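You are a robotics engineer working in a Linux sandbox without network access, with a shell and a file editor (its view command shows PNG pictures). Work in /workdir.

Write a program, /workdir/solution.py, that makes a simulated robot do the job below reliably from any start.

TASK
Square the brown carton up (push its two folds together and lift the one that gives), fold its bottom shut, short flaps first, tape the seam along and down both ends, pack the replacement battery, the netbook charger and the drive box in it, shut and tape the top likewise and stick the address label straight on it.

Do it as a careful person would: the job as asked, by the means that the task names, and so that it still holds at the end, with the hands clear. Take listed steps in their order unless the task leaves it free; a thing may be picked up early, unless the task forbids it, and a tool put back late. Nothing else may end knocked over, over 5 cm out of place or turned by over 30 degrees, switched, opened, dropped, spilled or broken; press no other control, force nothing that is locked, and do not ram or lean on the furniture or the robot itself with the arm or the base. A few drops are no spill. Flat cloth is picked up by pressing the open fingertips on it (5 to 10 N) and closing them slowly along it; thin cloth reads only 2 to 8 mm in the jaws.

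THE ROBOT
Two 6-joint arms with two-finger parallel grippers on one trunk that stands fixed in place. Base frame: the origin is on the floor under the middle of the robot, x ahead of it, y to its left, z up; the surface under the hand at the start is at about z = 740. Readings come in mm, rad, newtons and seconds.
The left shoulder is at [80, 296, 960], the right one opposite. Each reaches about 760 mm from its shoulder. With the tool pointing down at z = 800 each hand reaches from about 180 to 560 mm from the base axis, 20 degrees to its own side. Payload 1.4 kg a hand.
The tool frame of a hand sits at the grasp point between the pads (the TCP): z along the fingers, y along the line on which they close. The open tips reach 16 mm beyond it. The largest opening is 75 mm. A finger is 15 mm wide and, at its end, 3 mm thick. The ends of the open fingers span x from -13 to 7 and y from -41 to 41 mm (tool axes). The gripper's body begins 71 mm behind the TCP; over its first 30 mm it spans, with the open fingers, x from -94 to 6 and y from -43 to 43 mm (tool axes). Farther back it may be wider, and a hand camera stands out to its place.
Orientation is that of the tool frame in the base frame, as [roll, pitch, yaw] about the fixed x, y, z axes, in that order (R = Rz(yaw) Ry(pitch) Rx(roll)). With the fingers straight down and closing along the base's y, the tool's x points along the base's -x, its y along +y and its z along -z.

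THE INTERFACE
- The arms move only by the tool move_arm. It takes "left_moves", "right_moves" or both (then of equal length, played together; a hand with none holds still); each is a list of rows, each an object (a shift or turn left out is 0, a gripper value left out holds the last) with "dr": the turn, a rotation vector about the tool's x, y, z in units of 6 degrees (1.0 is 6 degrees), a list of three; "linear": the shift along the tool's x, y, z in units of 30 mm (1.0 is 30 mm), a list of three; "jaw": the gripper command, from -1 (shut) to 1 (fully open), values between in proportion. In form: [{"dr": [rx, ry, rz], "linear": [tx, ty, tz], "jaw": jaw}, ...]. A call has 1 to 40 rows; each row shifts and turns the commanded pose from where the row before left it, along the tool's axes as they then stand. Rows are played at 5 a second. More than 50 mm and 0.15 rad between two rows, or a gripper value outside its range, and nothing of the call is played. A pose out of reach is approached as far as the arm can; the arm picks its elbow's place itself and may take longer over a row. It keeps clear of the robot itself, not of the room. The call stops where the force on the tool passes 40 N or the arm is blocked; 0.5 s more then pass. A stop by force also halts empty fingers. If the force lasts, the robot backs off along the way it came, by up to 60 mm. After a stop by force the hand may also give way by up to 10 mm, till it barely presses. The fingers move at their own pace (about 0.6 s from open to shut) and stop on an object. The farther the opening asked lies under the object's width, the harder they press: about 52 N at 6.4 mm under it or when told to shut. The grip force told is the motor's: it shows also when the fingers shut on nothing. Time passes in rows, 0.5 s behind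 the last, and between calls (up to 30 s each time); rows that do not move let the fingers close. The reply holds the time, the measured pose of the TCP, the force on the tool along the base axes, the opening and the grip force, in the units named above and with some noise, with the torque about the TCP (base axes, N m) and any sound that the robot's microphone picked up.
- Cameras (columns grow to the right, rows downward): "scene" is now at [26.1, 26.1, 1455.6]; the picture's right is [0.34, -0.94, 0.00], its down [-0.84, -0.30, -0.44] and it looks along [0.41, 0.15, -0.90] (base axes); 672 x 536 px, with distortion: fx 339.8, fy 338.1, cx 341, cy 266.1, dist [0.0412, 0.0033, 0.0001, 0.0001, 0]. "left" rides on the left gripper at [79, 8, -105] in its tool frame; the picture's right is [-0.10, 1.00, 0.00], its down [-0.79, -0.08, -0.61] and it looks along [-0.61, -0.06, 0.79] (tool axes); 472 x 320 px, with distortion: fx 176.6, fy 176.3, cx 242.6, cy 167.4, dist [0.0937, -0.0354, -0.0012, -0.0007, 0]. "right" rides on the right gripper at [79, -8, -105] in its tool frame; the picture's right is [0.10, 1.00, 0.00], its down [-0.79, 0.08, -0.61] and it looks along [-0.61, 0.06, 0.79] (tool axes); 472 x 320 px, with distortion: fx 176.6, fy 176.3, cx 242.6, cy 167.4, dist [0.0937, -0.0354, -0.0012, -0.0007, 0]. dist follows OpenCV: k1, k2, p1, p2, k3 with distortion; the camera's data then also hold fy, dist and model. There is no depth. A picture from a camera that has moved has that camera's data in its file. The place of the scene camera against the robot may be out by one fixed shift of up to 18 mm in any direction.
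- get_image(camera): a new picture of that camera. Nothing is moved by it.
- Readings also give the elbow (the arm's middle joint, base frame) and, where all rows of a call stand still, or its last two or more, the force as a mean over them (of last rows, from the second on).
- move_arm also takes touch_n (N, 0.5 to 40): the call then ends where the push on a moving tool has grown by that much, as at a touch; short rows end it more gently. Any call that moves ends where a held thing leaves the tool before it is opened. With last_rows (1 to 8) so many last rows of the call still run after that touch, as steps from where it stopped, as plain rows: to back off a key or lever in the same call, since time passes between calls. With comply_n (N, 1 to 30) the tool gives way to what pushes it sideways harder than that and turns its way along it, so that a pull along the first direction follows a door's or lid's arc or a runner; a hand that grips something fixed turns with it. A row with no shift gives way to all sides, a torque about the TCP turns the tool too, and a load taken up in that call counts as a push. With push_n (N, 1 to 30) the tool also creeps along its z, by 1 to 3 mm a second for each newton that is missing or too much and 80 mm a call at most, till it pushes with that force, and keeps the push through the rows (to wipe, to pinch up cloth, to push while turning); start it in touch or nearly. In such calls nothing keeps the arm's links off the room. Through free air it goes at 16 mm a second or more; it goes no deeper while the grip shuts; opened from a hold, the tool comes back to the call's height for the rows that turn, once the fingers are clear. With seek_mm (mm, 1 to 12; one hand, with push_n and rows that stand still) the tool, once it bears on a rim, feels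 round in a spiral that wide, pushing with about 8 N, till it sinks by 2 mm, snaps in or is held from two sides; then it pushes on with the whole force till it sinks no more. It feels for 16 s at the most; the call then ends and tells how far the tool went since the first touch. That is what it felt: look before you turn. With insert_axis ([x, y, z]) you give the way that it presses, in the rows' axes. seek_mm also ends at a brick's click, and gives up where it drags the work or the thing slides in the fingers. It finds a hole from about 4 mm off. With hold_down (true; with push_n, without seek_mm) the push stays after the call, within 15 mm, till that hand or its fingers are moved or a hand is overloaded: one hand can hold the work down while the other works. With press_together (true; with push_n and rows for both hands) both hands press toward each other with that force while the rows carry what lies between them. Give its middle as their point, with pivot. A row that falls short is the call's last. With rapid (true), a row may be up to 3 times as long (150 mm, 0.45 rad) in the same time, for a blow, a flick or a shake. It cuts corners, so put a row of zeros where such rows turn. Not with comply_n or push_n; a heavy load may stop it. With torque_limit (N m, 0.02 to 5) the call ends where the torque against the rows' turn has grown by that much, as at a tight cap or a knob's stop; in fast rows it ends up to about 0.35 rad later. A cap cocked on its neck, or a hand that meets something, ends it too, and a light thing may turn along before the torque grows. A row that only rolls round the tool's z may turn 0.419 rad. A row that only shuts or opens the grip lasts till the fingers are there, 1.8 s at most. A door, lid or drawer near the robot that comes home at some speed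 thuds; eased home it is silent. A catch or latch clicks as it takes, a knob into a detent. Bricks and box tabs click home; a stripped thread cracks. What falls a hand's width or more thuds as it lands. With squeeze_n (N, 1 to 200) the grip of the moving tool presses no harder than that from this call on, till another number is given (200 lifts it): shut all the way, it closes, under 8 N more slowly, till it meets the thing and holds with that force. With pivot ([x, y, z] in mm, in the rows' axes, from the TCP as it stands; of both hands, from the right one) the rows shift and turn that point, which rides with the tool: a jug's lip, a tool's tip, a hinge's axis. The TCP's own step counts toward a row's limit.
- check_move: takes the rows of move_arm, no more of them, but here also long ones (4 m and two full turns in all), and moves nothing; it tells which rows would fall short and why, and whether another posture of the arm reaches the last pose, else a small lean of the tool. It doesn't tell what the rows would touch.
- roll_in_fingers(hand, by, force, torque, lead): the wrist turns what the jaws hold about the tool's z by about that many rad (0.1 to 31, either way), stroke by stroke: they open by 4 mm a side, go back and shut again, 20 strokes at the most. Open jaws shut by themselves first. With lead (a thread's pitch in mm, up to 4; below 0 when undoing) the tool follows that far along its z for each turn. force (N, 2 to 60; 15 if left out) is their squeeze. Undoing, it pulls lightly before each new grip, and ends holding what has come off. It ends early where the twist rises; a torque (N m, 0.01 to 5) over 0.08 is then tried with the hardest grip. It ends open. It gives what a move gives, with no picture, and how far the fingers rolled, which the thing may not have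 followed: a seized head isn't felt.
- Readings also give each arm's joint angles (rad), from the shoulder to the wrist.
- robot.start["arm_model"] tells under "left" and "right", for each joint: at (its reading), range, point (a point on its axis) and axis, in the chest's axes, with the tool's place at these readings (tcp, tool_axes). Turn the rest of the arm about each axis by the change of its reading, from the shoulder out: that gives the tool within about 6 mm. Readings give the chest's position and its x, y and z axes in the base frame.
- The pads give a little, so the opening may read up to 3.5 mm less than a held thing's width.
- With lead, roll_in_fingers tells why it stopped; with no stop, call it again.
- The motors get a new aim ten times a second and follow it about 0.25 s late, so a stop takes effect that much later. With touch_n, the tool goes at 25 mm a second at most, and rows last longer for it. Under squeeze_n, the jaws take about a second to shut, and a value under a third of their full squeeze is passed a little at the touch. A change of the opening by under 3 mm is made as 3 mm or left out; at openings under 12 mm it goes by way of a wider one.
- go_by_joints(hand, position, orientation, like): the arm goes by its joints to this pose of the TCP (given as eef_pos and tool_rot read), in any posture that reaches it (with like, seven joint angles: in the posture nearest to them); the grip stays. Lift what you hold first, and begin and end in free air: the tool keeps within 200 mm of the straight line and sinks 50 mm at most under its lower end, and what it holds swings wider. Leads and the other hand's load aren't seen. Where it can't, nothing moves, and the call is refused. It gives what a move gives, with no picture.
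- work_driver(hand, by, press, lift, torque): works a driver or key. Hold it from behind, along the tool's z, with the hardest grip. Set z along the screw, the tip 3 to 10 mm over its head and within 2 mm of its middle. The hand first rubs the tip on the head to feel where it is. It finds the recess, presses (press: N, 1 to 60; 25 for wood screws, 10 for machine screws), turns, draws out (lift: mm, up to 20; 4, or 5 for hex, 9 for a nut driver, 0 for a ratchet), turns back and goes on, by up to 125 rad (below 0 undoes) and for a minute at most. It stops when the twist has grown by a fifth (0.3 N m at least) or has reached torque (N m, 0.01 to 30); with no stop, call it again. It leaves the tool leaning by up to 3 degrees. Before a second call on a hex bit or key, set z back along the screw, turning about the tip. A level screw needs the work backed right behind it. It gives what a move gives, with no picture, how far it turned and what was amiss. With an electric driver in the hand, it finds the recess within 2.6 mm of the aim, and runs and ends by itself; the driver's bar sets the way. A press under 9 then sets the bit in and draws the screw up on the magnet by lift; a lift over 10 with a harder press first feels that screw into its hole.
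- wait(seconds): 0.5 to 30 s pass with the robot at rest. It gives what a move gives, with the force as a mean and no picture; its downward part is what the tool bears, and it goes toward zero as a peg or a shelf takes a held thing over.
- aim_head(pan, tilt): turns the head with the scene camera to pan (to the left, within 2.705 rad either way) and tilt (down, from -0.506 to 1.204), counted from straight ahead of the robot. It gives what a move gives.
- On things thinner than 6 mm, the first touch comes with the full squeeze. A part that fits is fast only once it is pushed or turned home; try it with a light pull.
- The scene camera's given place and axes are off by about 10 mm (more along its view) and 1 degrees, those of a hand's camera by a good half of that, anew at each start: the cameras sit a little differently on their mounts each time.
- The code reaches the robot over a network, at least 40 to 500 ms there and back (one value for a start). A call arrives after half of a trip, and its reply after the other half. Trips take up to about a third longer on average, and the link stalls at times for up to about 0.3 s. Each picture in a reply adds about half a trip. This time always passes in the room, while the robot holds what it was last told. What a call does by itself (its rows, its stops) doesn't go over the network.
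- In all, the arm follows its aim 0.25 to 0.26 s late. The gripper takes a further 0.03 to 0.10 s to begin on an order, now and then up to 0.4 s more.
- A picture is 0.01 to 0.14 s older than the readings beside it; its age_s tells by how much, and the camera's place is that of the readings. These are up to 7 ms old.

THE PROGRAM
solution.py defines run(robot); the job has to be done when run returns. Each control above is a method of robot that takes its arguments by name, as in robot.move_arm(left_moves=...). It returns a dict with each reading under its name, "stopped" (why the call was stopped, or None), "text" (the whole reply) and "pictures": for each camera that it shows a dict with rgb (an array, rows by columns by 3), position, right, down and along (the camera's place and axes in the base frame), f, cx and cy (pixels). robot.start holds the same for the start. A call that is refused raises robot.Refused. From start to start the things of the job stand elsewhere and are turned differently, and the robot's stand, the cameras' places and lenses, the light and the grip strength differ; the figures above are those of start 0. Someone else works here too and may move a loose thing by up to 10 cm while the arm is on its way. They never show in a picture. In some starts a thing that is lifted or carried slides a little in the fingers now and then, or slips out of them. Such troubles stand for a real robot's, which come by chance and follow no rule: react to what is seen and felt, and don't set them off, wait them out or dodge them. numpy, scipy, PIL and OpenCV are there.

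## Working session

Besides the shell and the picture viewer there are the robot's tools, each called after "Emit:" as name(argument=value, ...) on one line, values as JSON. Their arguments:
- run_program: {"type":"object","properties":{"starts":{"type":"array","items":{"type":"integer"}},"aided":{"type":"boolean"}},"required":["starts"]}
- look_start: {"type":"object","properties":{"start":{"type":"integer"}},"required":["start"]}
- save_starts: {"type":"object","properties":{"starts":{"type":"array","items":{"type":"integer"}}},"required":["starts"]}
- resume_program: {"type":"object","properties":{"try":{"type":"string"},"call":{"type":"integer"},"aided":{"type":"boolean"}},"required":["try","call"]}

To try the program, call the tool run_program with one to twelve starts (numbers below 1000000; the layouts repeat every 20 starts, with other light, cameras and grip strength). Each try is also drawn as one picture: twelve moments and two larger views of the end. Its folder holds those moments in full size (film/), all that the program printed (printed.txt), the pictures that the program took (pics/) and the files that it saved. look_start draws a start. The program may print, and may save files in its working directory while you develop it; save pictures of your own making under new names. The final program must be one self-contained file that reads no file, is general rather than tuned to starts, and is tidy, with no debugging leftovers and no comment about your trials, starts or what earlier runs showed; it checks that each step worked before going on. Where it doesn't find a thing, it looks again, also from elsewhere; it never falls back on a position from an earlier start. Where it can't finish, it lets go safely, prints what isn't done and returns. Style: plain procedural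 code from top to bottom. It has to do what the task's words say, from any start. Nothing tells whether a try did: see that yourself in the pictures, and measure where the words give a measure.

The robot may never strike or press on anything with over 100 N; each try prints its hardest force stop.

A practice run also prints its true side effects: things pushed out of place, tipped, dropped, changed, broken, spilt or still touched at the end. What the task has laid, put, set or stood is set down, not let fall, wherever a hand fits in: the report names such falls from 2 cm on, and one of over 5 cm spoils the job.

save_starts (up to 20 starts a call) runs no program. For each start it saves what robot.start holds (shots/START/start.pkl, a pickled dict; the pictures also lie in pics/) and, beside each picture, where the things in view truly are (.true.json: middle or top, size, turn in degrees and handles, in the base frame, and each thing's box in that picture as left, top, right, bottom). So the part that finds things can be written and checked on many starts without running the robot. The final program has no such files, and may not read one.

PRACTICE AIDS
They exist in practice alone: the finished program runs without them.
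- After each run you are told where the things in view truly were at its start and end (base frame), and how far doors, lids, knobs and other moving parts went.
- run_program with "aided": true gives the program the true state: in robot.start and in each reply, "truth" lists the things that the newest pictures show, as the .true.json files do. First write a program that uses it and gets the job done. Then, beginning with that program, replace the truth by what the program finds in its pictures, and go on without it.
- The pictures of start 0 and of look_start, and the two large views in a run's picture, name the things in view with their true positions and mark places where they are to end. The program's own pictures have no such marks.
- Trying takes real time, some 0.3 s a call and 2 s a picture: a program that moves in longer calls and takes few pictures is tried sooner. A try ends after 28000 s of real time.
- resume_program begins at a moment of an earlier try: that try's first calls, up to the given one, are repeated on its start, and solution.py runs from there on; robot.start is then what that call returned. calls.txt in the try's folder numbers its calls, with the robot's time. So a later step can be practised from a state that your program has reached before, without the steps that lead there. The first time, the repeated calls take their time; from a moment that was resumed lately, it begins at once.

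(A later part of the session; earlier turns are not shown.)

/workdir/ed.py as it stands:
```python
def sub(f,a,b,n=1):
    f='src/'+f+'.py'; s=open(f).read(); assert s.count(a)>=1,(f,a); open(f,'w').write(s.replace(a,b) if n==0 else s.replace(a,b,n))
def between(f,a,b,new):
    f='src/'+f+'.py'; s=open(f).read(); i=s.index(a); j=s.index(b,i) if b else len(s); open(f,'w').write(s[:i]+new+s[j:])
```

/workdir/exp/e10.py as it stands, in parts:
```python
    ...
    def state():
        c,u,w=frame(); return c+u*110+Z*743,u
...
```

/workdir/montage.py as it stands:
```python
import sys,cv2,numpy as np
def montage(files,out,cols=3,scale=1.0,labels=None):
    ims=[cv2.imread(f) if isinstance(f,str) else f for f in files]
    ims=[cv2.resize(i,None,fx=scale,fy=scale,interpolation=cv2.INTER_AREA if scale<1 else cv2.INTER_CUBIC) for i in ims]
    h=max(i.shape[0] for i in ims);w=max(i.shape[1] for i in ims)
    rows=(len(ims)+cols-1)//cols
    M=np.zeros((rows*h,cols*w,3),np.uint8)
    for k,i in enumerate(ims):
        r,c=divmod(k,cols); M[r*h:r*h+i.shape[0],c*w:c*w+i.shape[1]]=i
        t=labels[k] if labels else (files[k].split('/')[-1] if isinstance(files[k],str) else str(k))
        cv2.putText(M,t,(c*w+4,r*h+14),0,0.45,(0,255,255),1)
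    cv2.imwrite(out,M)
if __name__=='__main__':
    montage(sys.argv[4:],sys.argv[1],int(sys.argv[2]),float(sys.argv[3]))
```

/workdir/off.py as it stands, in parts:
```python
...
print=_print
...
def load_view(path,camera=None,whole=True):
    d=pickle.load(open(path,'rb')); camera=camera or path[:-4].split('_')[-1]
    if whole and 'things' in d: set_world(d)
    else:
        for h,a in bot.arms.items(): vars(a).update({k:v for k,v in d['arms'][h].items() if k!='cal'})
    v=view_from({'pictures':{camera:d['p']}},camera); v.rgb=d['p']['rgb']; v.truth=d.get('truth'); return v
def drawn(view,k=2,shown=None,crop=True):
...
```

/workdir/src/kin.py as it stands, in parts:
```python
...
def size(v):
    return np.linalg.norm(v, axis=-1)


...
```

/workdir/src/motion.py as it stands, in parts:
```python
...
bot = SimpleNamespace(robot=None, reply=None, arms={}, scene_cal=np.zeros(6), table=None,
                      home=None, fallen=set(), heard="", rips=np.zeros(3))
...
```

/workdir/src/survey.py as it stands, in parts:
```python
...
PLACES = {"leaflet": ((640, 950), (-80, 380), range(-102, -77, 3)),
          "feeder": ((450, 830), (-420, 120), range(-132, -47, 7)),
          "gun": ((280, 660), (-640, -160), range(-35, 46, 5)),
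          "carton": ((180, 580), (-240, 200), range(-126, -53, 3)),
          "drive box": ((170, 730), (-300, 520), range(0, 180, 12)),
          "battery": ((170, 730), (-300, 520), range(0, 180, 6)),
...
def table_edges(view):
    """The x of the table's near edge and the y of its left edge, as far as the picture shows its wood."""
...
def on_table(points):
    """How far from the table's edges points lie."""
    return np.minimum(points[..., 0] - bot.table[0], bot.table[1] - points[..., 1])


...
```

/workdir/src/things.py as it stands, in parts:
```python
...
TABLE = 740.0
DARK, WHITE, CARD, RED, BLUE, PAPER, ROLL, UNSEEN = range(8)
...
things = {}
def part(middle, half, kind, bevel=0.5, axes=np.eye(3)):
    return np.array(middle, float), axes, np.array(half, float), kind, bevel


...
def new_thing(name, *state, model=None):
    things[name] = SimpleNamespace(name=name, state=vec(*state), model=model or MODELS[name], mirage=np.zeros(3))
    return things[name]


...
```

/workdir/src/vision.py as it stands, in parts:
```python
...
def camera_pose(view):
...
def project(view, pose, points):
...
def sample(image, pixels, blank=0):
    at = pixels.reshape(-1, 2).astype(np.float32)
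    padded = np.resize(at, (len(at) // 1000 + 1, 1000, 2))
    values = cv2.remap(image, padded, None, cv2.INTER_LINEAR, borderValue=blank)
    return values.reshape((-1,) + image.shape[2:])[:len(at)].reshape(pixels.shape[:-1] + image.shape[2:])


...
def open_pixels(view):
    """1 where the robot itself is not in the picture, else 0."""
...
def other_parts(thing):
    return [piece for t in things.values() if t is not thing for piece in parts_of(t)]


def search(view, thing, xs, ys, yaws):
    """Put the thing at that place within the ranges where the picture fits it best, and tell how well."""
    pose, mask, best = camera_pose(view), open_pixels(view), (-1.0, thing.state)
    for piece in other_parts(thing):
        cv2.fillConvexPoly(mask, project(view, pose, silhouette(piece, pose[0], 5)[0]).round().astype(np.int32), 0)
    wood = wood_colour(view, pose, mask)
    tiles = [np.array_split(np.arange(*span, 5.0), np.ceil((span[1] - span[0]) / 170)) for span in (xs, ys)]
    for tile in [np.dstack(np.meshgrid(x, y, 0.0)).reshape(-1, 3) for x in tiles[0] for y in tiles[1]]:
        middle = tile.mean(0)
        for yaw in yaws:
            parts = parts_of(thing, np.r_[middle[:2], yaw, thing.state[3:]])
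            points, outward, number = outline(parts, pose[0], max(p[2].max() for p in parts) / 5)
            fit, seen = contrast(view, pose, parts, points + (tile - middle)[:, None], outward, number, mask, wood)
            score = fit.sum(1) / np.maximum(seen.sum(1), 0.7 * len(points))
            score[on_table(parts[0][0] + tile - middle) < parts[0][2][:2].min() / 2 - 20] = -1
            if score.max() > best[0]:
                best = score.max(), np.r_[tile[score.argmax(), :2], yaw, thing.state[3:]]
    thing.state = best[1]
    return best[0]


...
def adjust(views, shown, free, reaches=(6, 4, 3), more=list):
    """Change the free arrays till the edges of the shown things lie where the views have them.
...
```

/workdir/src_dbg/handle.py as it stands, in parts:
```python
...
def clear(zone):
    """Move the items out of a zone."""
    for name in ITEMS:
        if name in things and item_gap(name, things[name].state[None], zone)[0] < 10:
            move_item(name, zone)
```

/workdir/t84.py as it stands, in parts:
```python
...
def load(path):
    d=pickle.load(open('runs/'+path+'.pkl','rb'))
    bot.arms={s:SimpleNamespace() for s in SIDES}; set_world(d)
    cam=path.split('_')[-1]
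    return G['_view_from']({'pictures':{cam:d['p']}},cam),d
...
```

```bash
cd /workdir; ls runs/106_start160 | head -30; head -30 runs/106_start160/log.txt; cat dry.py; cat alldry.sh mk.sh final.sh; ls shots/0
```

```text
calls.txt
ck_1.pkl
ck_survey.pkl
film
film.png
leads.txt
log.txt
pics
printed.txt
solution.py
v006_scene.pkl
v006_scene.png
v009_left.pkl
v009_left.png
v012_left.pkl
v012_left.png
v015_left.pkl
v015_left.png
v018_left.pkl
v018_left.png
v021_left.pkl
v021_left.png
v024_left.pkl
v024_left.png
v027_left.pkl
v027_left.png
v030_left.pkl
v030_left.png
v034_left.pkl
v034_left.png
  
(np.float64(200.0), np.float64(465.0)) {'leaflet': array([694., 204., -87.]), 'feeder': array([ 623.,  -96., -101.]), 'gun': array([ 390., -279.,   11.]), 'carton': array([254.,  30., -82.]), 'drive box': array([342., 399., 164.]), 'battery': array([647., 432.,   0.]), 'charger': array([499., 134., 122.])}
== checkpoint survey call 64
===== 0 plan the work t 141.9
  [66] refit battery scene 0.40 [647.4 431.9   0.2]
  [66] refit battery scene 0.53 [612.4 439.   -0.5]
  [66] work_place [425.  80. 165.]
  [66] landing 11 left -1 [410. 100. -90.]
  [66] landing 28 left -1 [400.  80. 255.]
#66 done
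== checkpoint 1 call 66
===== 1 make room t 157.4
  [68] refit battery scene 0.40 [647.4 431.9   0.2]
  [68] refit battery scene 0.53 [612.4 439.   -0.4]
  [68] best_move battery -999 None [647. 432.   0.] None
  [71] settle l [-3. -2. -6.]
  [73] refit battery left 0.42 [647.4 431.9   0.2]
  [76] refit battery scene 0.53 [612.4 439.1  -0.5]
  [76] locate battery left inf [612.4 439.1  -0.5]
  [81] refit battery left 0.42 [612.4 439.1  -0.5]
  [84] refit battery scene 0.56 [598.3 439.1  -0.8]
  [84] locate battery left inf [598.3 439.1  -0.8]
  [89] refit battery left 0.50 [593.8 439.9  -0.8]
  [98] refit battery left 0.54 [657.4 440.2  -0.6]
  [101] refit battery scene 0.52 [612.4 439.   -0.5]
  [101] locate battery left inf [612.4 439.   -0.5]
  [101] slide battery [542.4 446.9   0.2] [612.4 439.   -0.5]
  [101] best_move battery -999 None [612. 439.  -0.] None
  [104] settle l [-7. -2. -7.]
  [106] refit battery left 0.40 [612.4 439.   -0.5]
"""dry-run solution.py without the simulator: arms go exactly to their goals, every look confirms the belief. usage: dry.py [layout]"""
import sys,pickle,glob,numpy as np,time
G={'__name__':'x'}; exec(open(__import__('os').environ.get('SOL','solution.py')).read(),G)
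bot,DBG,things=G['bot'],G['DBG'],G['things']; NS=G['SimpleNamespace']
def mk(side): return NS(side=side,bias=np.zeros(6),drive=np.zeros(6),cal=np.zeros(15),load=None,held=None,holds=(),push=np.zeros(3),point=G['TIP'],jaw=75.,width=75.,q=G['PARKED'].copy(),force=np.zeros(3))
def call(name,**a): DBG.n+=1; bot.reply={'stopped':None,'heard':'rip'}; return bot.reply
def follow(*moves,**k):
    DBG.n+=1; n=max(len(m[1]) for m in moves); wm,wg,wa,wt=99,99,99,99; bot.heard='rip'
    for i in range(n):
        for arm,path,*push in moves:
            if push: arm.push=np.array(push[0],float)
            arm.goal=path[min(i,len(path)-1)]; arm.q,m=G['joints_for'](arm,*arm.goal); wm=min(wm,np.degrees(m)); arm.aim=arm.goal; arm.width=max(arm.jaw,3)
        B=[G['body'](a,a.q) for a in bot.arms.values()]
        wa=min(wa,G['ball_gap'](*B).min()); wg=min(wg,*[G['trunk_gap'](a,a.q) for a in bot.arms.values()])
        wt=min([wt]+[G['thing_gap'](np.vstack(B),things[t]).min() for t in ('leaflet','feeder') if t in things])
    if wm<-4 or wg<3 or wa<22 or wt<3:
        f=sys._getframe(1); names=[]
        while f and len(names)<3: names.append(f.f_code.co_name); f=f.f_back
        print(f'   !! {DBG.n} {names} {[m[0].side[0] for m in moves]} margin {wm:.0f} trunk {wg:.0f} arms {wa:.0f} fixed {wt:.0f}',np.degrees(moves[0][0].q).round() if wm<2 else '')
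def set_jaw(arm,w,**k): arm.jaw=w; arm.width=max(w,sys._getframe(1).f_locals.get('widths',[0 if sys._getframe(1).f_code.co_name=='take_label' else 3])[0])
def restore(robot,path):
    d=pickle.load(open('/workdir/runs/'+path+'.pkl','rb')); bot.arms={s:mk(s) for s in G['SIDES']}; G['set_world'](d)
    return bot.arms['left'],bot.arms['right'],d['extra']
def connect(robot):
    bot.arms={s:mk(s) for s in G['SIDES']}
    for a in bot.arms.values(): a.goal=a.aim=G['pose_of'](a)
    return bot.arms['left'],bot.arms['right']
def survey():
    exec(open('layouts.py').read(),G); G['glob']=glob; assert G['layout'](int(sys.argv[1]))
nop=lambda *a,**k:None
G.update(felt=lambda a:a.push+1e-3,call=call,follow=follow,restore=restore,set_jaw=set_jaw,connect=connect,survey=survey,look=nop,refit=lambda v,t,w:0.7+0.01*(len(t.state)>8 and t.state[8]==3),grip_seen=lambda a,n,g,c:g,
  **{n:nop for n in 'snap checkpoint brief cshow settle tshow flapshow heldshow errs views lshow nearest laidshow'.split()})
if len(sys.argv)>2:
    rng=np.random.default_rng(int(sys.argv[2])*100+int(sys.argv[1])); vec=G['vec']; seen={}; event={'n':int(rng.integers(1,7))}
    def survey():
        exec(open('layouts.py').read(),G); G['glob']=glob; assert G['layout'](int(sys.argv[1])); shift=rng.normal(0,5,2)
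        for t in things.values(): t.state[:3]+=np.r_[shift,0]+rng.normal(0,1,3)*vec(2.5,2.5,1)
        bot.table=tuple(np.array(bot.table)+shift+rng.normal(0,4,2)); print(bot.table,{n:t.state.round() for n,t in things.items()})
    def fits(t,state):
        b=G['placed_balls'](state,G['balls_of'](G['MODELS'][t.name],20))
        return G['gaps'](b,skip=(t.name,'table')).min()>8 and G['on_table'](b).min()>-5
    def refit(v,t,w):
        old=seen.get(t.name)
        if old is not None and G['apart'](old,t.state)>14 and t.name not in('leaflet','feeder'):
            t.state[:3]+=rng.normal(0,1,3)*(vec(5,5,2) if t.name=='carton' else vec(3,3,1))
        if t.name in G['ITEMS'] and any(f.name=='take' for f in __import__('traceback').extract_stack()):
            event['n']-=1
            if event['n']==0:
                for _ in range(50):
                    a=rng.uniform(0,6.28); s=t.state+vec(np.cos(a),np.sin(a),0)*rng.uniform(50,100)
                    if all(fits(t,t.state+(s-t.state)*u) for u in (.33,.66,1)): print('EVENT',t.name,t.state,s); t.state=s; break
        seen[t.name]=t.state[:3].copy()
        return 0.7+0.01*(len(t.state)>8 and t.state[8]==3)
    G.update(survey=survey,refit=refit)
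G['tape_is_on_top']=lambda c:False
G['STEPS']=(('find',G['survey']),)+G['STEPS'][1:]
if 'DRY' in G: G['DRY'](G)
DBG.dry=1; G['print']=print; bot.robot=NS(Refused=KeyboardInterrupt,start={}); bot.reply={}; t=time.time(); G['run'](bot.robot); print('dry end, calls',DBG.n,'cpu %.0f'%(time.time()-t))
#!/bin/bash
export OMP_NUM_THREADS=1 OPENBLAS_NUM_THREADS=1
echo "$@" | tr ' ' '\n' | xargs -P2 -I{} sh -c 'python dry.py {} > tmp/d{}.txt 2>&1'
for s in "$@"; do echo "L$s moves $(grep -c '^move ' tmp/d$s.txt) $(tail -1 tmp/d$s.txt) | $(grep '^work' tmp/d$s.txt | cut -c1-70)"; grep '!!\|Trouble\|Not done\|Error' tmp/d$s.txt | grep -v "take_label.*fixed -\?[0-2] " | cut -c1-150 | head -6; done
#!/bin/bash
(for f in $(cat parts.txt); do cat src/$f.py; done; cat src/debug.py "$@") > solution.py
#!/bin/bash
(for f in $(cat parts.txt); do cat src/$f.py; done) > solution.py
pics
start.pkl
```

```bash
cd /workdir; cat src/tape.py src/motion.py
```

```text
# ---------------------------------------------------------------- taping
# The tape is laid along +x of the standing carton's frame: up the first end wall, over the top and down the last.

ROLLER = vec(141, -50.3, 29)        # its middle, in the gun's frame

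# The roller's stops: its place along the seam and over the top, the handle's rise in degrees, and its push along and up in N.
UP_THE_FIRST_END = [(-140, -36, 78, 0, 0), (-134, -36, 78, 0, 0), (-126, -36, 78, 1, 0), (-125, -36, 78, 6, 0), (-125, -26, 76, 6, 1),
                    (-125, -13, 74, 5, 1), (-126, -11, 73, 0, 1), (-126, 18, 72, 0, 0), (-102, 19, 70, 0, 0), (-97, 13, 70, 0, -1),
                    (-95, 12, 69, 1, -6), (-85, 12, 68, 1, -11)]
ALONG_THE_TOP = [(-55, 12, 65, 1, -11), (-20, 12, 60, 1, -11), (15, 12, 55, 1, -11), (55, 12, 49, 1, -11)]
DOWN_THE_LAST_END = [(85, 12, 45, 1, -10), (98, 12, 44, 1, -6), (100, 13, 43, 0, -1), (112, 17, 42, 0, 0), (130, 12, 42, 0, 0),
                     (129, -14, 42, 0, 0), (125, -17, 42, -1, 0), (125, -19, 42, -6, 0), (125, -32, 43, -6, -1), (125, -44, 44, -6, -1),
                     (126, -42, 46, -1, 0), (127, -40, 58, -1, 0), (135, -40, 72, 0, 0), (160, -35, 72, 0, 0)]


def gun_grip(lean, camera_side, x):
    """A hand's pose on the gun's handle, in the gun's frame."""
    return vec(x, -18, 29), tool_axes(turn(-Y, lean) @ -Z, X * camera_side)


TURNING_GRIPS = [gun_grip(lean, side, x) for side in (-1, 1) for lean, x in ((15, -52), (25, -52), (5, -57), (-5, -63))]

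# Orientations with a finger on each long flap.
ASTRIDE = np.array([turn(Y, lean) @ tool_axes(-Z, X * side) for lean in range(-45, 46, 15) for side in (1, -1)])


def rolling(grip, roller, elevation):
    """The hand that holds the gun with its roller at a place and its handle raised by an angle."""
    axes = turn(-Y, elevation) @ axes_of(-X, Z, Y)
    return roller + axes @ (grip[0] - ROLLER), axes @ grip[1]


def tape_poses(grip, top):
    """The hand at the turning points of a run of tape."""
    points = ((-138, -40, 78), (-125, -40, 78), (-125, 12, 72), (-85, 12, 68), (-20, 12, 60),
              (55, 12, 49), (100, 12, 44), (125, 12, 43), (125, -48, 44), (135, -48, 72))
    return [rolling(grip, vec(x, 0, top + z), elevation) for x, z, elevation in points]


def with_gun(grip):
    return imagined(bot.arms["right"], holds=held_balls(MODELS["gun"], grip, 40), jaw=22)


def holding_push(state, top, first):
    """The holding hand pushes against the roller, lest the carton tip; harder to hold the flaps down too, and on the empty carton."""
    return frame_of(state)[1] @ vec(-1.5 if first else 4, 0, -9 - 4 * first - 3 * (top > 120))


def holder(state, top, grip, first):
    """The ease and the pose of the left hand that holds the carton down for the first or the second half of the run.

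    It stays near the seam, or the roller's push would turn the carton about it."""
    if first:
        tilt, camera_side, along = grid_of(range(15, 61, 5), (1, -1), range(0, 81, 10)).T
        poses = tip_pose(np.c_[along, 0 * along, top + 0 * along], turn(Y, tilt) @ tool_axes(-Z, X * camera_side[:, None]))
    else:
        R = tools((20, 35, 50, 62), 30, 45)
        poses = on_spots([vec(x, y, top - 3) for x, y in ((-90, 0), (-60, 0), (-75, -20), (-75, -45))], R)
    arm, stages = with_gun(grip), tape_poses(grip, top)
    partner = body(arm, joints_for(arm, *placed(state, stacked(stages[:4] if first else stages[5:])))[0]).reshape(-1, 4)
    ease = np.minimum(*[ease_of(bot.arms["left"], placed(state, raised(poses, z)), (), partner, 40 * first, ITEMS + ("carton", "gun"))
                        for z in (0, 50)])
    ease = np.min([ease, box_gap(balls_at(poses, HAND), part(Z * top / 2, (113, 73, top / 2), CARD)).min(1) + 5,
                   pressing_ease(bot.arms["left"], placed(state, poses), holding_push(state, top, first))], axis=0)
    k = np.argmax(np.minimum(ease, 15) - tilt_of(poses[1]) / 10 - np.abs(poses[0] + poses[1] @ TIP)[:, 1] / 5)
    return ease[k], (poses[0][k], poses[1][k])


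def work_place():
    """Where the long flaps are best folded and taped, and the grip on the gun for it."""
    states = grid_of(range(380, 501, 15), range(-200, 141, 20), range(140, 181, 5))
    clear, in_way = room_for(states, balls_of([part(Z * 40, (113, 73, 40), CARD)]))
    grips = [gun_grip(lean, 1, -38) for lean in (0, 10, 20)]
    ease = np.array([least_ease(with_gun(grip), states, tape_poses(grip, 164) + tape_poses(grip, 97), 22, (), ("gun",))
                     for grip in grips])
    score = np.minimum(np.minimum(ease.max(0), clear - 5), 20) - in_way / 2 - np.abs(states[:, 2] - 150 - states[:, 1].clip(0) / 6) / 12
    score -= (states[:, 1] + 350 - bot.table[1]).clip(0) / 30
    options, flat = [], things["carton"]
    for _ in range(40):
        k = score.argmax()
        grip = grips[ease[:, k].argmax()]
        new_thing("carton", *states[k], model=taped(94))
        rest = min([label_plan()[0] + 5] + [holder(states[k], top, grip, first)[0] for first in (True, False) for top in (164, 97)])
        options.append((min(ease[:, k].max(), clear[k], rest, 14) - len(options) / 20, states[k], grip))
        score = score - (14 - min(rest, 14)) * np.exp(-apart(states, states[k]) / 25) / 2 - 99 * (apart(states, states[k]) == 0)
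        if options[-1][0] > 12:
            break
    things["carton"] = flat
    return max(options, key=lambda option: option[0])[1:]


def lifting_ease(states, grip):
    poses = placed(states, grip)
    return np.minimum(*[ease_of(bot.arms["right"], backed(poses, by), ("table",), NOBODY, 50, ITEMS + ("gun", "carton"))
                        for by in (0, 55)])


def turning_ease(starts, ends):
    """For each of the turning grips, how well it takes the gun from some states to others."""
    return np.array([np.minimum(lifting_ease(starts, grip), lifting_ease(ends, grip)) for grip in TURNING_GRIPS])


def gun_home():
    return things["gun"].state if bot.home is None else bot.home


def gun_room(states):
    """How much room the gun has in each of some states. It keeps off the work place, and off the table's unseen part on the right."""
    balls = placed_balls(states, balls_of(MODELS["gun"], 40))
    work = part(vec(*bot.work[:2], TABLE), (150, 120, 99), CARD, 1, turn(Z, bot.work[2]))
    return np.min([box_gap(balls, work), gaps(balls, skip=ITEMS + ("gun", "carton", "table")), on_table(balls) + 40,
                   balls[..., 1] - gun_home()[1] + 195], axis=(0, 2))


def ready_place():
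    """Where the gun is laid, turned to the left, so that the hand can take it the way it needs for taping."""
    home = gun_home()
    states = home + grid_of(range(-120, 61, 15), range(-60, 61, 15), range(20, 111, 10))
    ease = np.min([lifting_ease(states, bot.grip), turning_ease(home[None], states).max(0), gun_room(states)], axis=0)
    return states[np.argmax(np.minimum(ease, 20) - apart(states, home) / 30)]


def take_gun(grip):
    left, right = bot.arms.values()
    park(left)
    if not any(take(right, "gun", grip, 50, vec(21.5), 200, (4.5, vec(20, 0, 29))) for _ in range(4)):
        raise Trouble("the tape gun could not be gripped")
    if bot.home is None:
        bot.home = right.held.state
    go(right, *raised(right.goal, 40), step=8)


def turn_gun(goal):
    """Lay the gun down in another state. Where it has fallen badly, it is first drawn nearer or laid down on the way."""
    for _ in range(5):
        now = things["gun"].state
        stop, ease = goal, turning_ease(now[None], goal[None])[:, 0]
        if ease.max() < 0:
            stops = goal + grid_of(range(-60, 91, 30), range(-60, 61, 30), range(-180, 180, 20))
            eases = np.minimum(turning_ease(now[None], stops), np.minimum(turning_ease(stops, goal[None]).max(0), gun_room(stops)))
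            stop, ease = stops[eases.max(0).argmax()], eases[:, eases.max(0).argmax()]
        if ease.max() < 0:
            on_hub = [vec(35 + x, 9 + y, 55) for x, y in ((-22, 0), (22, 0), (0, 22), (0, -22))]
            slide("gun", np.r_[now[:2] + unit(gun_home()[:2] - now[:2]) * 110, now[2]], on_hub, 0, 7)
            continue
        clear_zone(placed_balls(stop, balls_of(MODELS["gun"])))
        take_gun(TURNING_GRIPS[np.minimum(ease, 25).argmax()])
        put_down(bot.arms["right"], stop)
        if stop is goal:
            return
    raise Trouble("the tape gun is out of reach")


def run_roller(state, top, grip, stops, off, rips):
    """Take the roller through some of its stops.

    off is by how much the pressed roller has been found to run beside its command; it is kept up to date, and so is the carton's place.
    The tape is heard to rip off its roll while it is being laid; rips counts this for the first end, the top and the last end."""
    right = bot.arms["right"]
    for last, stop in zip(stops, stops[1:]):
        (origin, axes), push = frame_of(state), vec(stop[3], 0, stop[4])
        steps = np.linspace(last[:3], stop[:3], int(size((vec(*stop) - last)[:3] * vec(1, 1, 2)) / 5) + 3)[1:]
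        path = [placed(state, rolling(grip, vec(x, 0, top + z) - off, elevation)) for x, z, elevation in steps]
        bot.heard = ""
        stopped = follow((right, path, axes @ push), learn=False, rest=2)
        rips[1 + (stop[0] > 120) - (stop[0] < -120)] += bot.heard.count("rip")
        rips[1] *= "snap" not in bot.heard or stop[0] > 120
        p, R = pose_of(right)
        error = (p + R @ right.point - origin) @ axes - vec(stop[0], 0, top + stop[1])
        if stopped or size(error) > 22:
            raise Trouble("the tape gun ran off its way")
        off += 0.5 * error * (np.abs(push) < 3) * (size(push) >= 3)
        state[:2] += axes[:2, 0] * error[0] * 0.5 * (abs(push[0]) >= 3)


def can_be_taped(state, top):
    rolling_ease = least_ease(with_gun(bot.grip), state[None, :3], tape_poses(bot.grip, top), 22, (), ("gun",))[0]
    holding_ease = min(holder(state[:3], top, bot.grip, first)[0] for first in (True, False))
    return apart(state, bot.work) < 14 or min(rolling_ease, holding_ease) > 2


def first_in_reach(arm, poses):
    return poses[np.minimum(ease_of(arm, stacked(poses), without=("carton",)), 5).argmax()]


def tape():
    """Hold the long flaps shut and run a strip of tape along their seam and down both ends."""
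    left, right = bot.arms.values()
    carton = things["carton"]
    if carton.model is not standing:
        return
    if carton.state[6:8].mean() > 70:
        tell_apart(carton.state, [(standing, (carton.state[3], 90, 90, angle, angle, 0)) for angle in (52, 90)])
        carton = things["carton"]
    carton.state[2] = facing(bot.work, carton.state)[2]
    top, grip = carton.state[3] + 3, bot.grip
    if not can_be_taped(carton.state, top):
        clear_zone(swept(carton.state, bot.work, (113, 73, 30)))
        slide("carton", bot.work, [Z * (top + 12)], 60, 4, ASTRIDE)
    if lifting_ease(things["gun"].state[None], grip)[0] < 0:
        turn_gun(ready_place())
    take_gun(grip)
    for _ in range(3):
        state = carton.state[:3].copy()
        if not can_be_taped(state, top):
            raise Trouble("the carton is out of the tape gun's reach")
        first, second = (placed(state, holder(state, top, grip, first)[1]) for first in (True, False))
        travel(right, first_in_reach(right, [placed(state, rolling(grip, vec(-150, 0, top + z), 75)) for z in (25, 10, -5, -20, -35)]))
        left.jaw = 68
        reach_to(left, first_in_reach(left, [raised(first, z) for z in (78, 68, 58, 50)]))
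        if still_there("carton"):
            break
    else:
        raise Trouble("the carton does not stay in its place")
    go(left, *raised(first, 36), step=8)
    left.jaw = 30
    stopped = follow((left, line(left.goal, first, 5), -Z * 7), ramp=68, learn=False)
    stopped = stopped or press(left, [first] * 5, holding_push(state, top, True), slack=True)
    if stopped or lag(left) > 24 or abs(pose_of(left)[0][2] - first[0][2]) > 12:
        raise Trouble("the long flaps could not be held shut")
    carton.state[6:8] = 90
    settle(right)
    grip = grip_seen(right, "gun", grip, ("right", "left", "scene"))
    right.point = (ROLLER - grip[0]) @ grip[1]
    for x, z in ((-150, -56), (-140, -36)):
        go(right, *placed(state, rolling(grip, vec(x, 0, top + z), 78)), step=7)
    off, rips = np.zeros((2, 3))
    run_roller(state, top, grip, UP_THE_FIRST_END, off, rips)
    let_off(left, Z * 45)
    left.jaw = 0
    park(left)
    run_roller(state, top, grip, UP_THE_FIRST_END[-1:] + ALONG_THE_TOP, off, rips)
    reach_to(left, raised(second, 30))
    go(left, *second, step=6, learn=False)
    press(left, [second] * 5, holding_push(state, top, False), slack=True)
    run_roller(state, top, grip, ALONG_THE_TOP[-1:] + DOWN_THE_LAST_END, off, rips)
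    right.point = TIP
    let_off(left, Z * 50)
    park(left)
    carton.state[:3], right.held.grip = state, grip
    bot.rips = np.maximum(bot.rips, rips)
    if (bot.rips < (1, 5, 2)).any():
        raise Trouble("the tape did not stick all the way")
    bot.rips = np.zeros(3)
    new_thing("carton", *state, model=taped(top - 3))
    put_down(right, right.held.state)
    locate("carton")

# ---------------------------------------------------------------- moving the soft arms

STICTION = np.radians([0.35, 0.3, 0.38, 1.1, 0.88, 0.85])    # how far a joint's aim must lead it
GEAR_DRAG = np.radians([0, 0.15, 0.13, 0.3, 0.3, 0])         # and how much farther for each N m that it bears
LAG = vec(0, 0, 0, 1.1, 1.1, 1.1)                            # the wrist trails by this many rows
STIFFNESS = vec(80, 80, 80, 10, 10, 10)                      # N m / rad
FLEX = np.radians([0, 0.03, 0, 0.8, 0.8, 0.8])               # rad / N m, not seen by the readings

TIP = vec(0, 0, 16)                                          # between the fingertips, in the tool's axes
HAND_MIDDLE = vec(-38, 0, -110)

bot = SimpleNamespace(robot=None, reply=None, arms={}, scene_cal=np.zeros(6), table=None,
                      home=None, fallen=set(), heard="", rips=np.zeros(3))


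class Trouble(Exception):
    """A step of the job did not work."""


def call(name, **args):
    reply = getattr(bot.robot, name)(**args)
    take_readings(reply)
    bot.heard += str(reply.get("heard", ""))
    return reply


def take_readings(reply):
    if "left_eef_pos" not in reply:
        return
    bot.reply = reply
    for arm in bot.arms.values():
        p = np.array(reply[arm.side + "_eef_pos"])
        R = Rot.from_euler("xyz", reply[arm.side + "_tool_rot"]).as_matrix()
        told = np.array(reply[arm.side + "_joint angles"])[[0, 1, 3, 4, 5, 6]]
        solved = inverse(arm.side, p, R)[0]
        arm.q = (told + solved) / 2 if np.abs(told - solved).max() < 0.006 else told
        arm.width = reply[arm.side + "_gripper_width"]
        arm.force = np.array(reply[arm.side + "_ft_force"])


def connect(robot):
    bot.robot = robot
    bot.arms = {side: SimpleNamespace(side=side, bias=np.zeros(6), drive=np.zeros(6), cal=np.zeros(15),
                                      load=None, held=None, holds=(), push=np.zeros(3), point=TIP, jaw=75.0) for side in SIDES}
    take_readings(robot.start)
    for arm in bot.arms.values():
        arm.aim = forward(arm.side, arm.q)[:2]
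        arm.goal = pose_of(arm)
    return bot.arms["left"], bot.arms["right"]


def joint_torques(arm, q, force, at):
    """Torques that a force at a tool point puts on the joints."""
    p, R, pts, axes = forward(arm.side, q)
    return (np.cross((p + R @ at)[..., None, :] - pts, force) * axes).sum(-1) / 1000


def outer_torques(arm, q, push):
    """Torques on the joints from what the hand carries and from what it pushes on."""
    torques = joint_torques(arm, q, -push, arm.point) if push.any() else np.zeros(6)
    return torques + joint_torques(arm, q, -Z * arm.load[0], arm.load[1]) if arm.load else torques


def flex(arm, q, push=None):
    own_weight = joint_torques(arm, q, -Z * 9.0, HAND_MIDDLE)
    return FLEX * (own_weight + outer_torques(arm, q, arm.push if push is None else push))


def true_pose(side, q, cal):
    p, R = forward(side, q + cal[:6])[:2]
    return p + cal[6:9], R


def pose_of(arm):
    """Where the hand truly is."""
    return true_pose(arm.side, arm.q + flex(arm, arm.q), arm.cal)


def joints_for(arm, p, R, push=None):
    """The readings at which the hand truly has this pose, and their distance from the limits."""
    q, margin = inverse(arm.side, p - arm.cal[6:9], R)
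    q = q - arm.cal[:6] - flex(arm, q, push)
    return q, np.minimum(np.where(margin > 0, margin + 0.1, margin), np.minimum(q - JOINT_LO, JOINT_HI - q).min(-1))


def extra_aim(arm, q, push):
    """How far the aim must lie off the joints to bear the load and to push with a force."""
    return -outer_torques(arm, q, push) / STIFFNESS


def stiction(arm, q, push):
    p, R, pts, axes = forward(arm.side, q)
    weights = ((10, pts[2], 2), (8, pts[3], 3), (9, p + R @ HAND_MIDDLE, 6))
    own = sum((np.cross(at - pts, -Z * newtons) * axes).sum(-1) / 1000 * (np.arange(6) < joints) for newtons, at, joints in weights)
    return STICTION + GEAR_DRAG * np.abs(own + outer_torques(arm, q, push))


def pose_at(arm, q):
    q = np.clip(q, JOINT_LO + 0.012, JOINT_HI - 0.012)
    q[2] = max(q[2], 0.36)
    return forward(arm.side, q)[:2]


def aims_for(arm, path, push):
    """For each pose of a path: the aim that makes up for load, friction and lag, the way each joint is driven,
    and an aim that just bears the load."""
    pushes = [arm.push + (push - arm.push) * min(1, (i + 1) / min(4, len(path))) for i in range(len(path))]
    qs = np.array([joints_for(arm, p, R, force)[0] for (p, R), force in zip(path, pushes)])
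    drive, last, aims = arm.drive.copy(), arm.q, []
    speed = np.diff(np.vstack([qs[:1], qs, qs[-1:]]), axis=0)
    for i, q in enumerate(qs):
        moving = np.abs(q - last) > 0.0017
        drive = np.where(moving, np.clip(drive + np.sign(q - last), -1, 1), drive)
        drive = np.where(~moving & (np.abs(drive) < 1) & (drive != arm.drive), np.sign(drive - arm.drive), drive)
        last = np.where(moving, q, last)
        bearing = q + arm.bias + extra_aim(arm, q, pushes[i])
        leading = bearing + drive * stiction(arm, q, pushes[i]) + LAG * (speed[i] + speed[i + 1]) / 2
        aims.append((pose_at(arm, leading), drive, pose_at(arm, bearing)))
    return aims


def row_count(a, b):
    return int(max(1, np.ceil(np.linalg.norm(b[0] - a[0]) / 48), np.ceil(np.linalg.norm(rotvec(a[1].T @ b[1])) / 0.145)))


def blend(a, b, u):
    return a[0] + (b[0] - a[0]) * u, a[1] @ Rot.from_rotvec(rotvec(a[1].T @ b[1]) * u).as_matrix()


def row_between(a, b, jaw):
    return {"linear": (a[1].T @ (b[0] - a[0]) / 30).tolist(),
            "dr": (np.degrees(rotvec(a[1].T @ b[1])) / 6).tolist(), "jaw": float(np.clip(jaw / 37.5 - 1, -1, 1))}


def tell_aim(arm):
    """Give the robot a hand's aim anew. Tells whether it has kept it."""
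    try:
        return not call("go_by_joints", hand=arm.side, position=arm.aim[0].tolist(), like=bot.reply[arm.side + "_joint angles"],
                        orientation=Rot.from_matrix(arm.aim[1]).as_euler("xyz").tolist())["stopped"]
    except bot.robot.Refused:
        return False


def take_aim(arm, known):
    """Start afresh from where the hand is. Where the robot's aim is unknown, or the hand sags under a load, it is set anew."""
    arm.bias, arm.drive, arm.push = np.zeros(6), np.zeros(6), np.zeros(3)
    arm.aim = forward(arm.side, arm.q + extra_aim(arm, arm.q, arm.push))[:2]
    if arm.load or not known:
        tell_aim(arm)
    arm.goal = pose_of(arm)


def play(arms, rows, **options):
    """Play rows. Tells why they stopped or fell short, if they did; the hands then start afresh from where they are.

    The robot also takes a soft arm for blocked that has reached its goal under a load, and drops all aims; they are given again."""
    reply = call("move_arm", **rows, **options)
    stopped = reply["stopped"] or next((reply[key] for key in reply if "out of reach" in key), None)
    ended_blocked = stopped and "blocked" in stopped and "row %d " % len(rows[arms[0].side + "_moves"]) in stopped
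    if ended_blocked and all(tell_aim(arm) for arm in bot.arms.values()) and all(lag(arm) < 25 for arm in arms):
        stopped = None
    for arm in () if not stopped else bot.arms.values() if reply["stopped"] else arms:
        take_aim(arm, reply["stopped"] and not ended_blocked)
    for arm in bot.arms.values():
        if arm.held and arm.width < arm.held.width - 9:
            raise Trouble("the %s slipped out of the hand" % dropped(arm))
    return stopped


def add_rows(rows, arms, aims, jaws):
    parts = max(row_count(arm.aim, aim) for arm, aim in zip(arms, aims))
    for arm, aim, jaw in zip(arms, aims, jaws):
        poses = [blend(arm.aim, aim, k / parts) for k in range(parts + 1)]
        rows.setdefault(arm.side + "_moves", []).extend(row_between(a, b, jaw) for a, b in zip(poses, poses[1:]))
        arm.aim = aim


def learn_bias(arm, q_before, aim, drive):
    """Keep what a move has shown of how far the aim must lie off the joints."""
    lead, band = inverse(arm.side, *aim)[0] - arm.q - extra_aim(arm, arm.q, arm.push), stiction(arm, arm.q, arm.push)
    driven = ((arm.q - q_before) * drive > 0.002) | ((joints_for(arm, *arm.goal)[0] - arm.q) * drive > 0.002)
    arm.bias = np.where(driven, lead - drive * band, np.clip(arm.bias, lead - band, lead + band))


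def follow(*moves, learn=True, rest=1, ramp=None, slack=False, **options):
    """Move hands along paths of true poses, a pose a row. Tells why they stopped, if they did.

    Each move is (arm, path) or (arm, path, push). The jaws go from the width ramp to their own.
    The robot takes an arm that ends far from its aim for blocked, so with slack, or under a load,
    a call ends with an aim that leaves the joints to their friction."""
    n = max(len(m[1]) for m in moves) + rest
    arms, paths = [m[0] for m in moves], [list(m[1]) + [m[1][-1]] * (n - len(m[1])) for m in moves]
    before, plans, rows = [arm.q for arm in arms], [], {}
    slack = slack or any(arm.load for arm in arms)
    for (arm, _, *push), path in zip(moves, paths):
        push = np.array(push[0], float) if push else arm.push
        plans.append(aims_for(arm, path, push))
        arm.push = push
    for i, steps in enumerate(zip(*plans)):
        jaws = [arm.jaw if ramp is None else np.interp(i, [-1, n - 1 - rest], [ramp, arm.jaw]) for arm in arms]
        add_rows(rows, arms, [step[0] for step in steps], jaws)
        if i < n - 1 and len(rows[arms[0].side + "_moves"]) < 31:
            continue
        if slack:
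            for k in (0, 0, 2):
                add_rows(rows, arms, [step[k] for step in steps], jaws)
        for arm, path in zip(arms, paths):
            arm.goal = path[i]
        stopped, rows = play(arms, rows, **options), {}
        if stopped:
            return stopped
    for arm, q, (aim, drive, _) in zip(arms, before, steps):
        arm.drive = drive * (not slack)
        if learn:
            learn_bias(arm, q, aim, drive)
    return None


def eased(n):
    u = np.arange(1, n + 1) / n
    return u * u * (3 - 2 * u) * 0.6 + u * 0.4


def line(a, b, step=20.0):
    """Poses from a to b, about step mm (or step / 300 rad) apart."""
    length = max(size(b[0] - a[0]), 300 * size(rotvec(a[1].T @ b[1])))
    return [blend(a, b, u) for u in eased(int(np.ceil(length / step)) + 1)]


def lag(arm):
    return size(pose_of(arm)[0] - arm.goal[0])


def miss(arm):
    p, R = pose_of(arm)
    return np.linalg.norm(p - arm.goal[0]) + 60 * np.linalg.norm(rotvec(R.T @ arm.goal[1]))


def settle(*arms, within=2.0):
    """Correct hands until they are at their goals. A hand that does not come nearer touches something, and teaches nothing."""
    before = [(arm.bias, miss(arm)) for arm in arms]
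    for trial in range(4):
        off = [arm for arm, (_, was) in zip(arms, before) if within < miss(arm) and (not trial or miss(arm) < max(6, was * 0.8))]
        if not off or follow(*[(arm, [arm.goal]) for arm in off], rest=2):
            break
    for arm, (bias, was) in zip(arms, before):
        if miss(arm) > max(within, was * 0.8) and not bot.reply["stopped"]:
            arm.bias = bias


def go(arm, p, R=None, step=20.0, push=None, **options):
    path = line(arm.goal, (np.array(p, float), arm.goal[1] if R is None else R), step)
    return follow((arm, path) if push is None else (arm, path, push), **options)


def set_jaw(arm, width, **options):
    arm.jaw = width
    for _ in range(2):
        if not play([arm], {arm.side + "_moves": [row_between(arm.aim, arm.aim, width)] * 2}, **options):
            break


def felt(arm):
    """The force with which the hand pushes at its working point, from how far its joints lag their aims."""
    lead = inverse(arm.side, *arm.aim)[0] - arm.q - arm.bias - extra_aim(arm, arm.q, np.zeros(3))
    lead = lead - arm.drive * stiction(arm, arm.q, arm.push)
    per_newton = np.column_stack([joint_torques(arm, arm.q, e, arm.point) for e in np.eye(3)]) / STIFFNESS[:, None]
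    return np.linalg.lstsq(per_newton, lead, rcond=None)[0]
```

```bash
cd /workdir; export OMP_NUM_THREADS=1 OPENBLAS_NUM_THREADS=1; cat > tmp/s1.py <<'EOF'
exec(open('off.py').read())
v=load_view('runs/106_start160/v006_scene.pkl'); things.clear()
bot.table=table_edges(v); print(bot.table)
for name in PLACES:
    t=new_thing(name,0,0,0); s=search(v,t,*PLACES[name]); f=adjust([v],[t],[(t.state,t.state.copy(),15.0)]); print(name,round(s,2),f,t.state)
t=things['battery']
for tab in (bot.table,(150,465)):
    bot.table=tab
    s=search(v,t,(180,260),(290,370),range(0,180,6)); f=adjust([v],[t],[(t.state,t.state.copy(),15.0)]); print(round(s,2),f,t.state)
cv2.imwrite('tmp/m.png',drawn(v,2,crop=False))
EOF
python tmp/s1.py; grep -n "battery" runs/106_start160/printed.txt | head
```

```text
(np.float64(205.0), np.float64(465.0))
leaflet 0.86 [np.float64(0.6701030927835051)] [687.3 198.7 -87.3]
feeder 0.87 [np.float64(1.0)] [ 615.9 -102.5 -101.1]
gun 0.97 [np.float64(0.8695652173913043)] [ 381.4 -286.9   11.3]
carton 0.73 [np.float64(0.7941176470588235)] [246.5  24.7 -82.2]
drive box 0.89 [np.float64(1.0)] [336.5 397.6 163.3]
battery 0.6 [np.float64(0.5)] [622.7 441.8  -0.9]
charger 0.98 [np.float64(1.0)] [493.9 130.1 122. ]
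0.54 [np.float64(0.8)] [191.4 327.9  89.1]
0.66 [np.float64(0.85)] [191.4 328.2  89.1]
1:453 Trouble: the battery could not be moved
2:774 Trouble: the battery could not be moved
3:951 Trouble: the battery could not be moved
```

View /workdir/tmp/m.png

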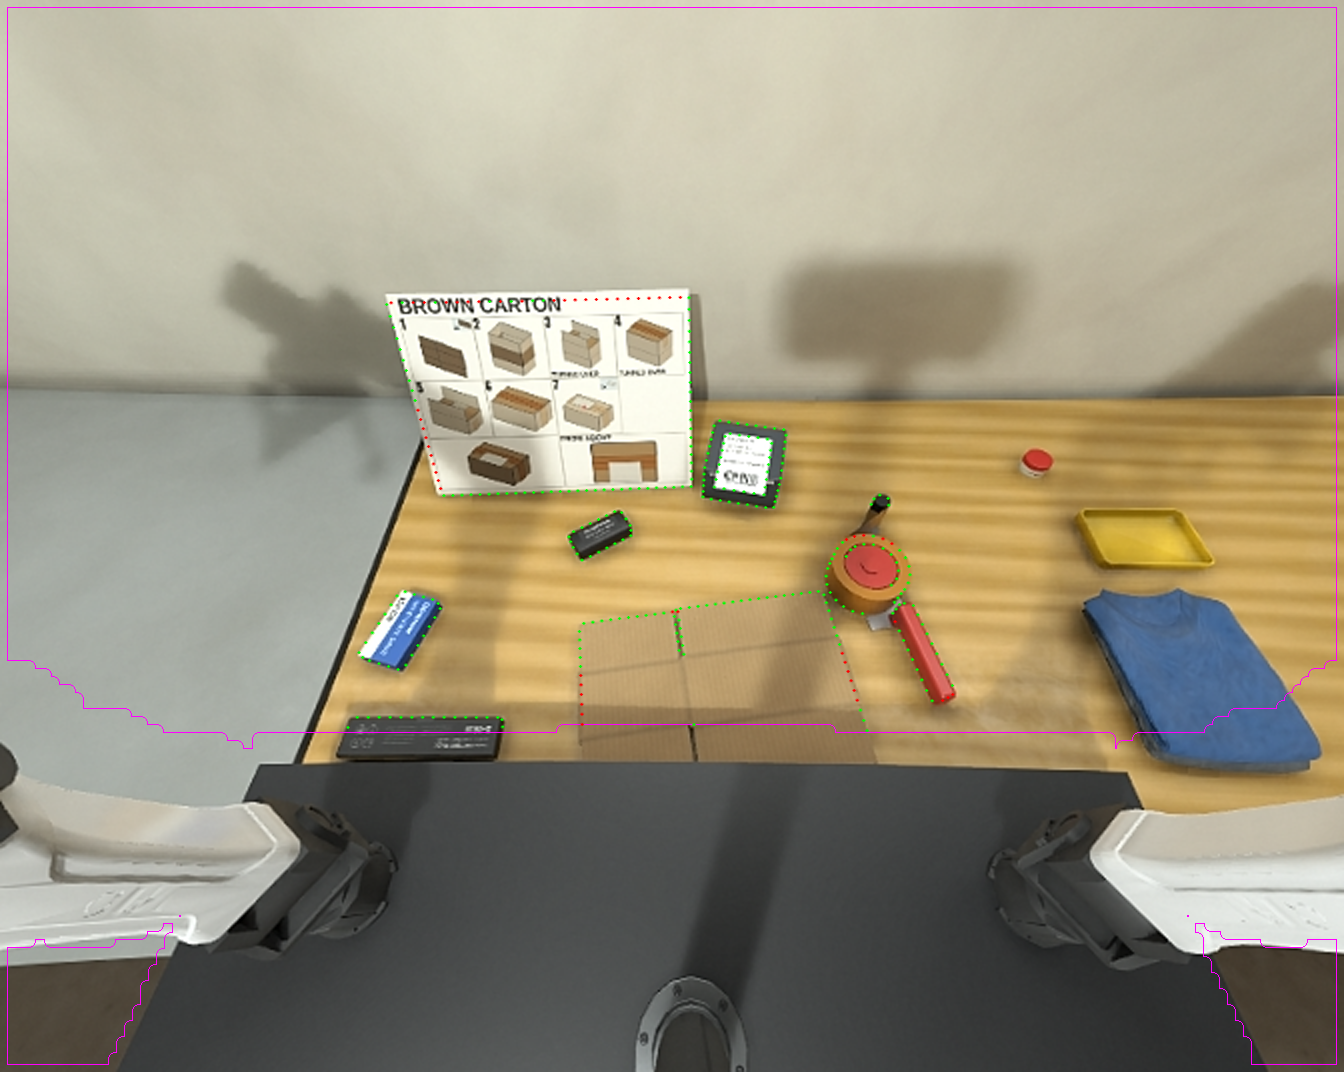

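```bash
cd /workdir; export OMP_NUM_THREADS=1 OPENBLAS_NUM_THREADS=1; cat > tmp/e.py <<'EOF'
from ed import *
sub('vision','''    """Put the thing at that place within the ranges where the picture fits it best, and tell how well."""
    pose, mask, best = camera_pose(view), open_pixels(view), (-1.0, thing.state)
    for piece in other_parts(thing):
''','''    """Put the thing at that place within the ranges where the picture fits it best, and tell how well.

    The other things and the table's dark left rim are blanked out, and so are places that are seen to lie off the table."""
    pose, mask, best = camera_pose(view), open_pixels(view), (-1.0, thing.state)
    for piece in other_parts(thing) + [part((560, bot.table[1] + 4, TABLE), (400, 20, 1), UNSEEN)]:
''')
sub('vision','''            score[on_table(parts[0][0] + tile - middle) < parts[0][2][:2].min() / 2 - 20] = -1
''','''            places = parts[0][0] + tile - middle
            score[(on_table(places) < parts[0][2][:2].min() / 2 - 20) & (sample(mask, project(view, pose, places)) > 0.5)] = -1
''')
EOF
PYTHONPATH=. python tmp/e.py
cat > tmp/s2.py <<'EOF'
exec(open('off.py').read())
runs=sorted(glob.glob('runs/*/ck_survey.pkl'))[int(sys.argv[1])::2]
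for r in runs:
    d=r[:-14]
    if d<'runs/090': continue
    fs=sorted(glob.glob(d+'/v00?_scene.pkl'))
    if not fs: continue
    ref=pickle.load(open(r,'rb'))['things']
    v=load_view(fs[0]); things.clear(); bot.scene_cal=np.zeros(6)
    bot.table=table_edges(v); out=[]
    for name in PLACES:
        t=new_thing(name,0,0,0); s=search(v,t,*PLACES[name]); f=adjust([v],[t],[(t.state,t.state.copy(),15.0)])[0]
        e=size(t.state[:2]-ref[name]['state'][:2])
        if e>35 or s<0.7 and name!='carton' or s<0.55: out.append('%s s%.2f f%.2f e%.0f'%(name,s,f,e))
    print(d[5:],np.array(bot.table),out,flush=True)
EOF
(python tmp/s2.py 0 > tmp/a0.txt & python tmp/s2.py 1 > tmp/a1.txt; wait); cat tmp/a0.txt tmp/a1.txt | sort | awk '{ if ($NF!="[]") print; else n++ } END {print n, "clean"}'
```

```text
Still running in the background as job /tmp/bash_jobs.1000/10463764684f (pid 25451).
```

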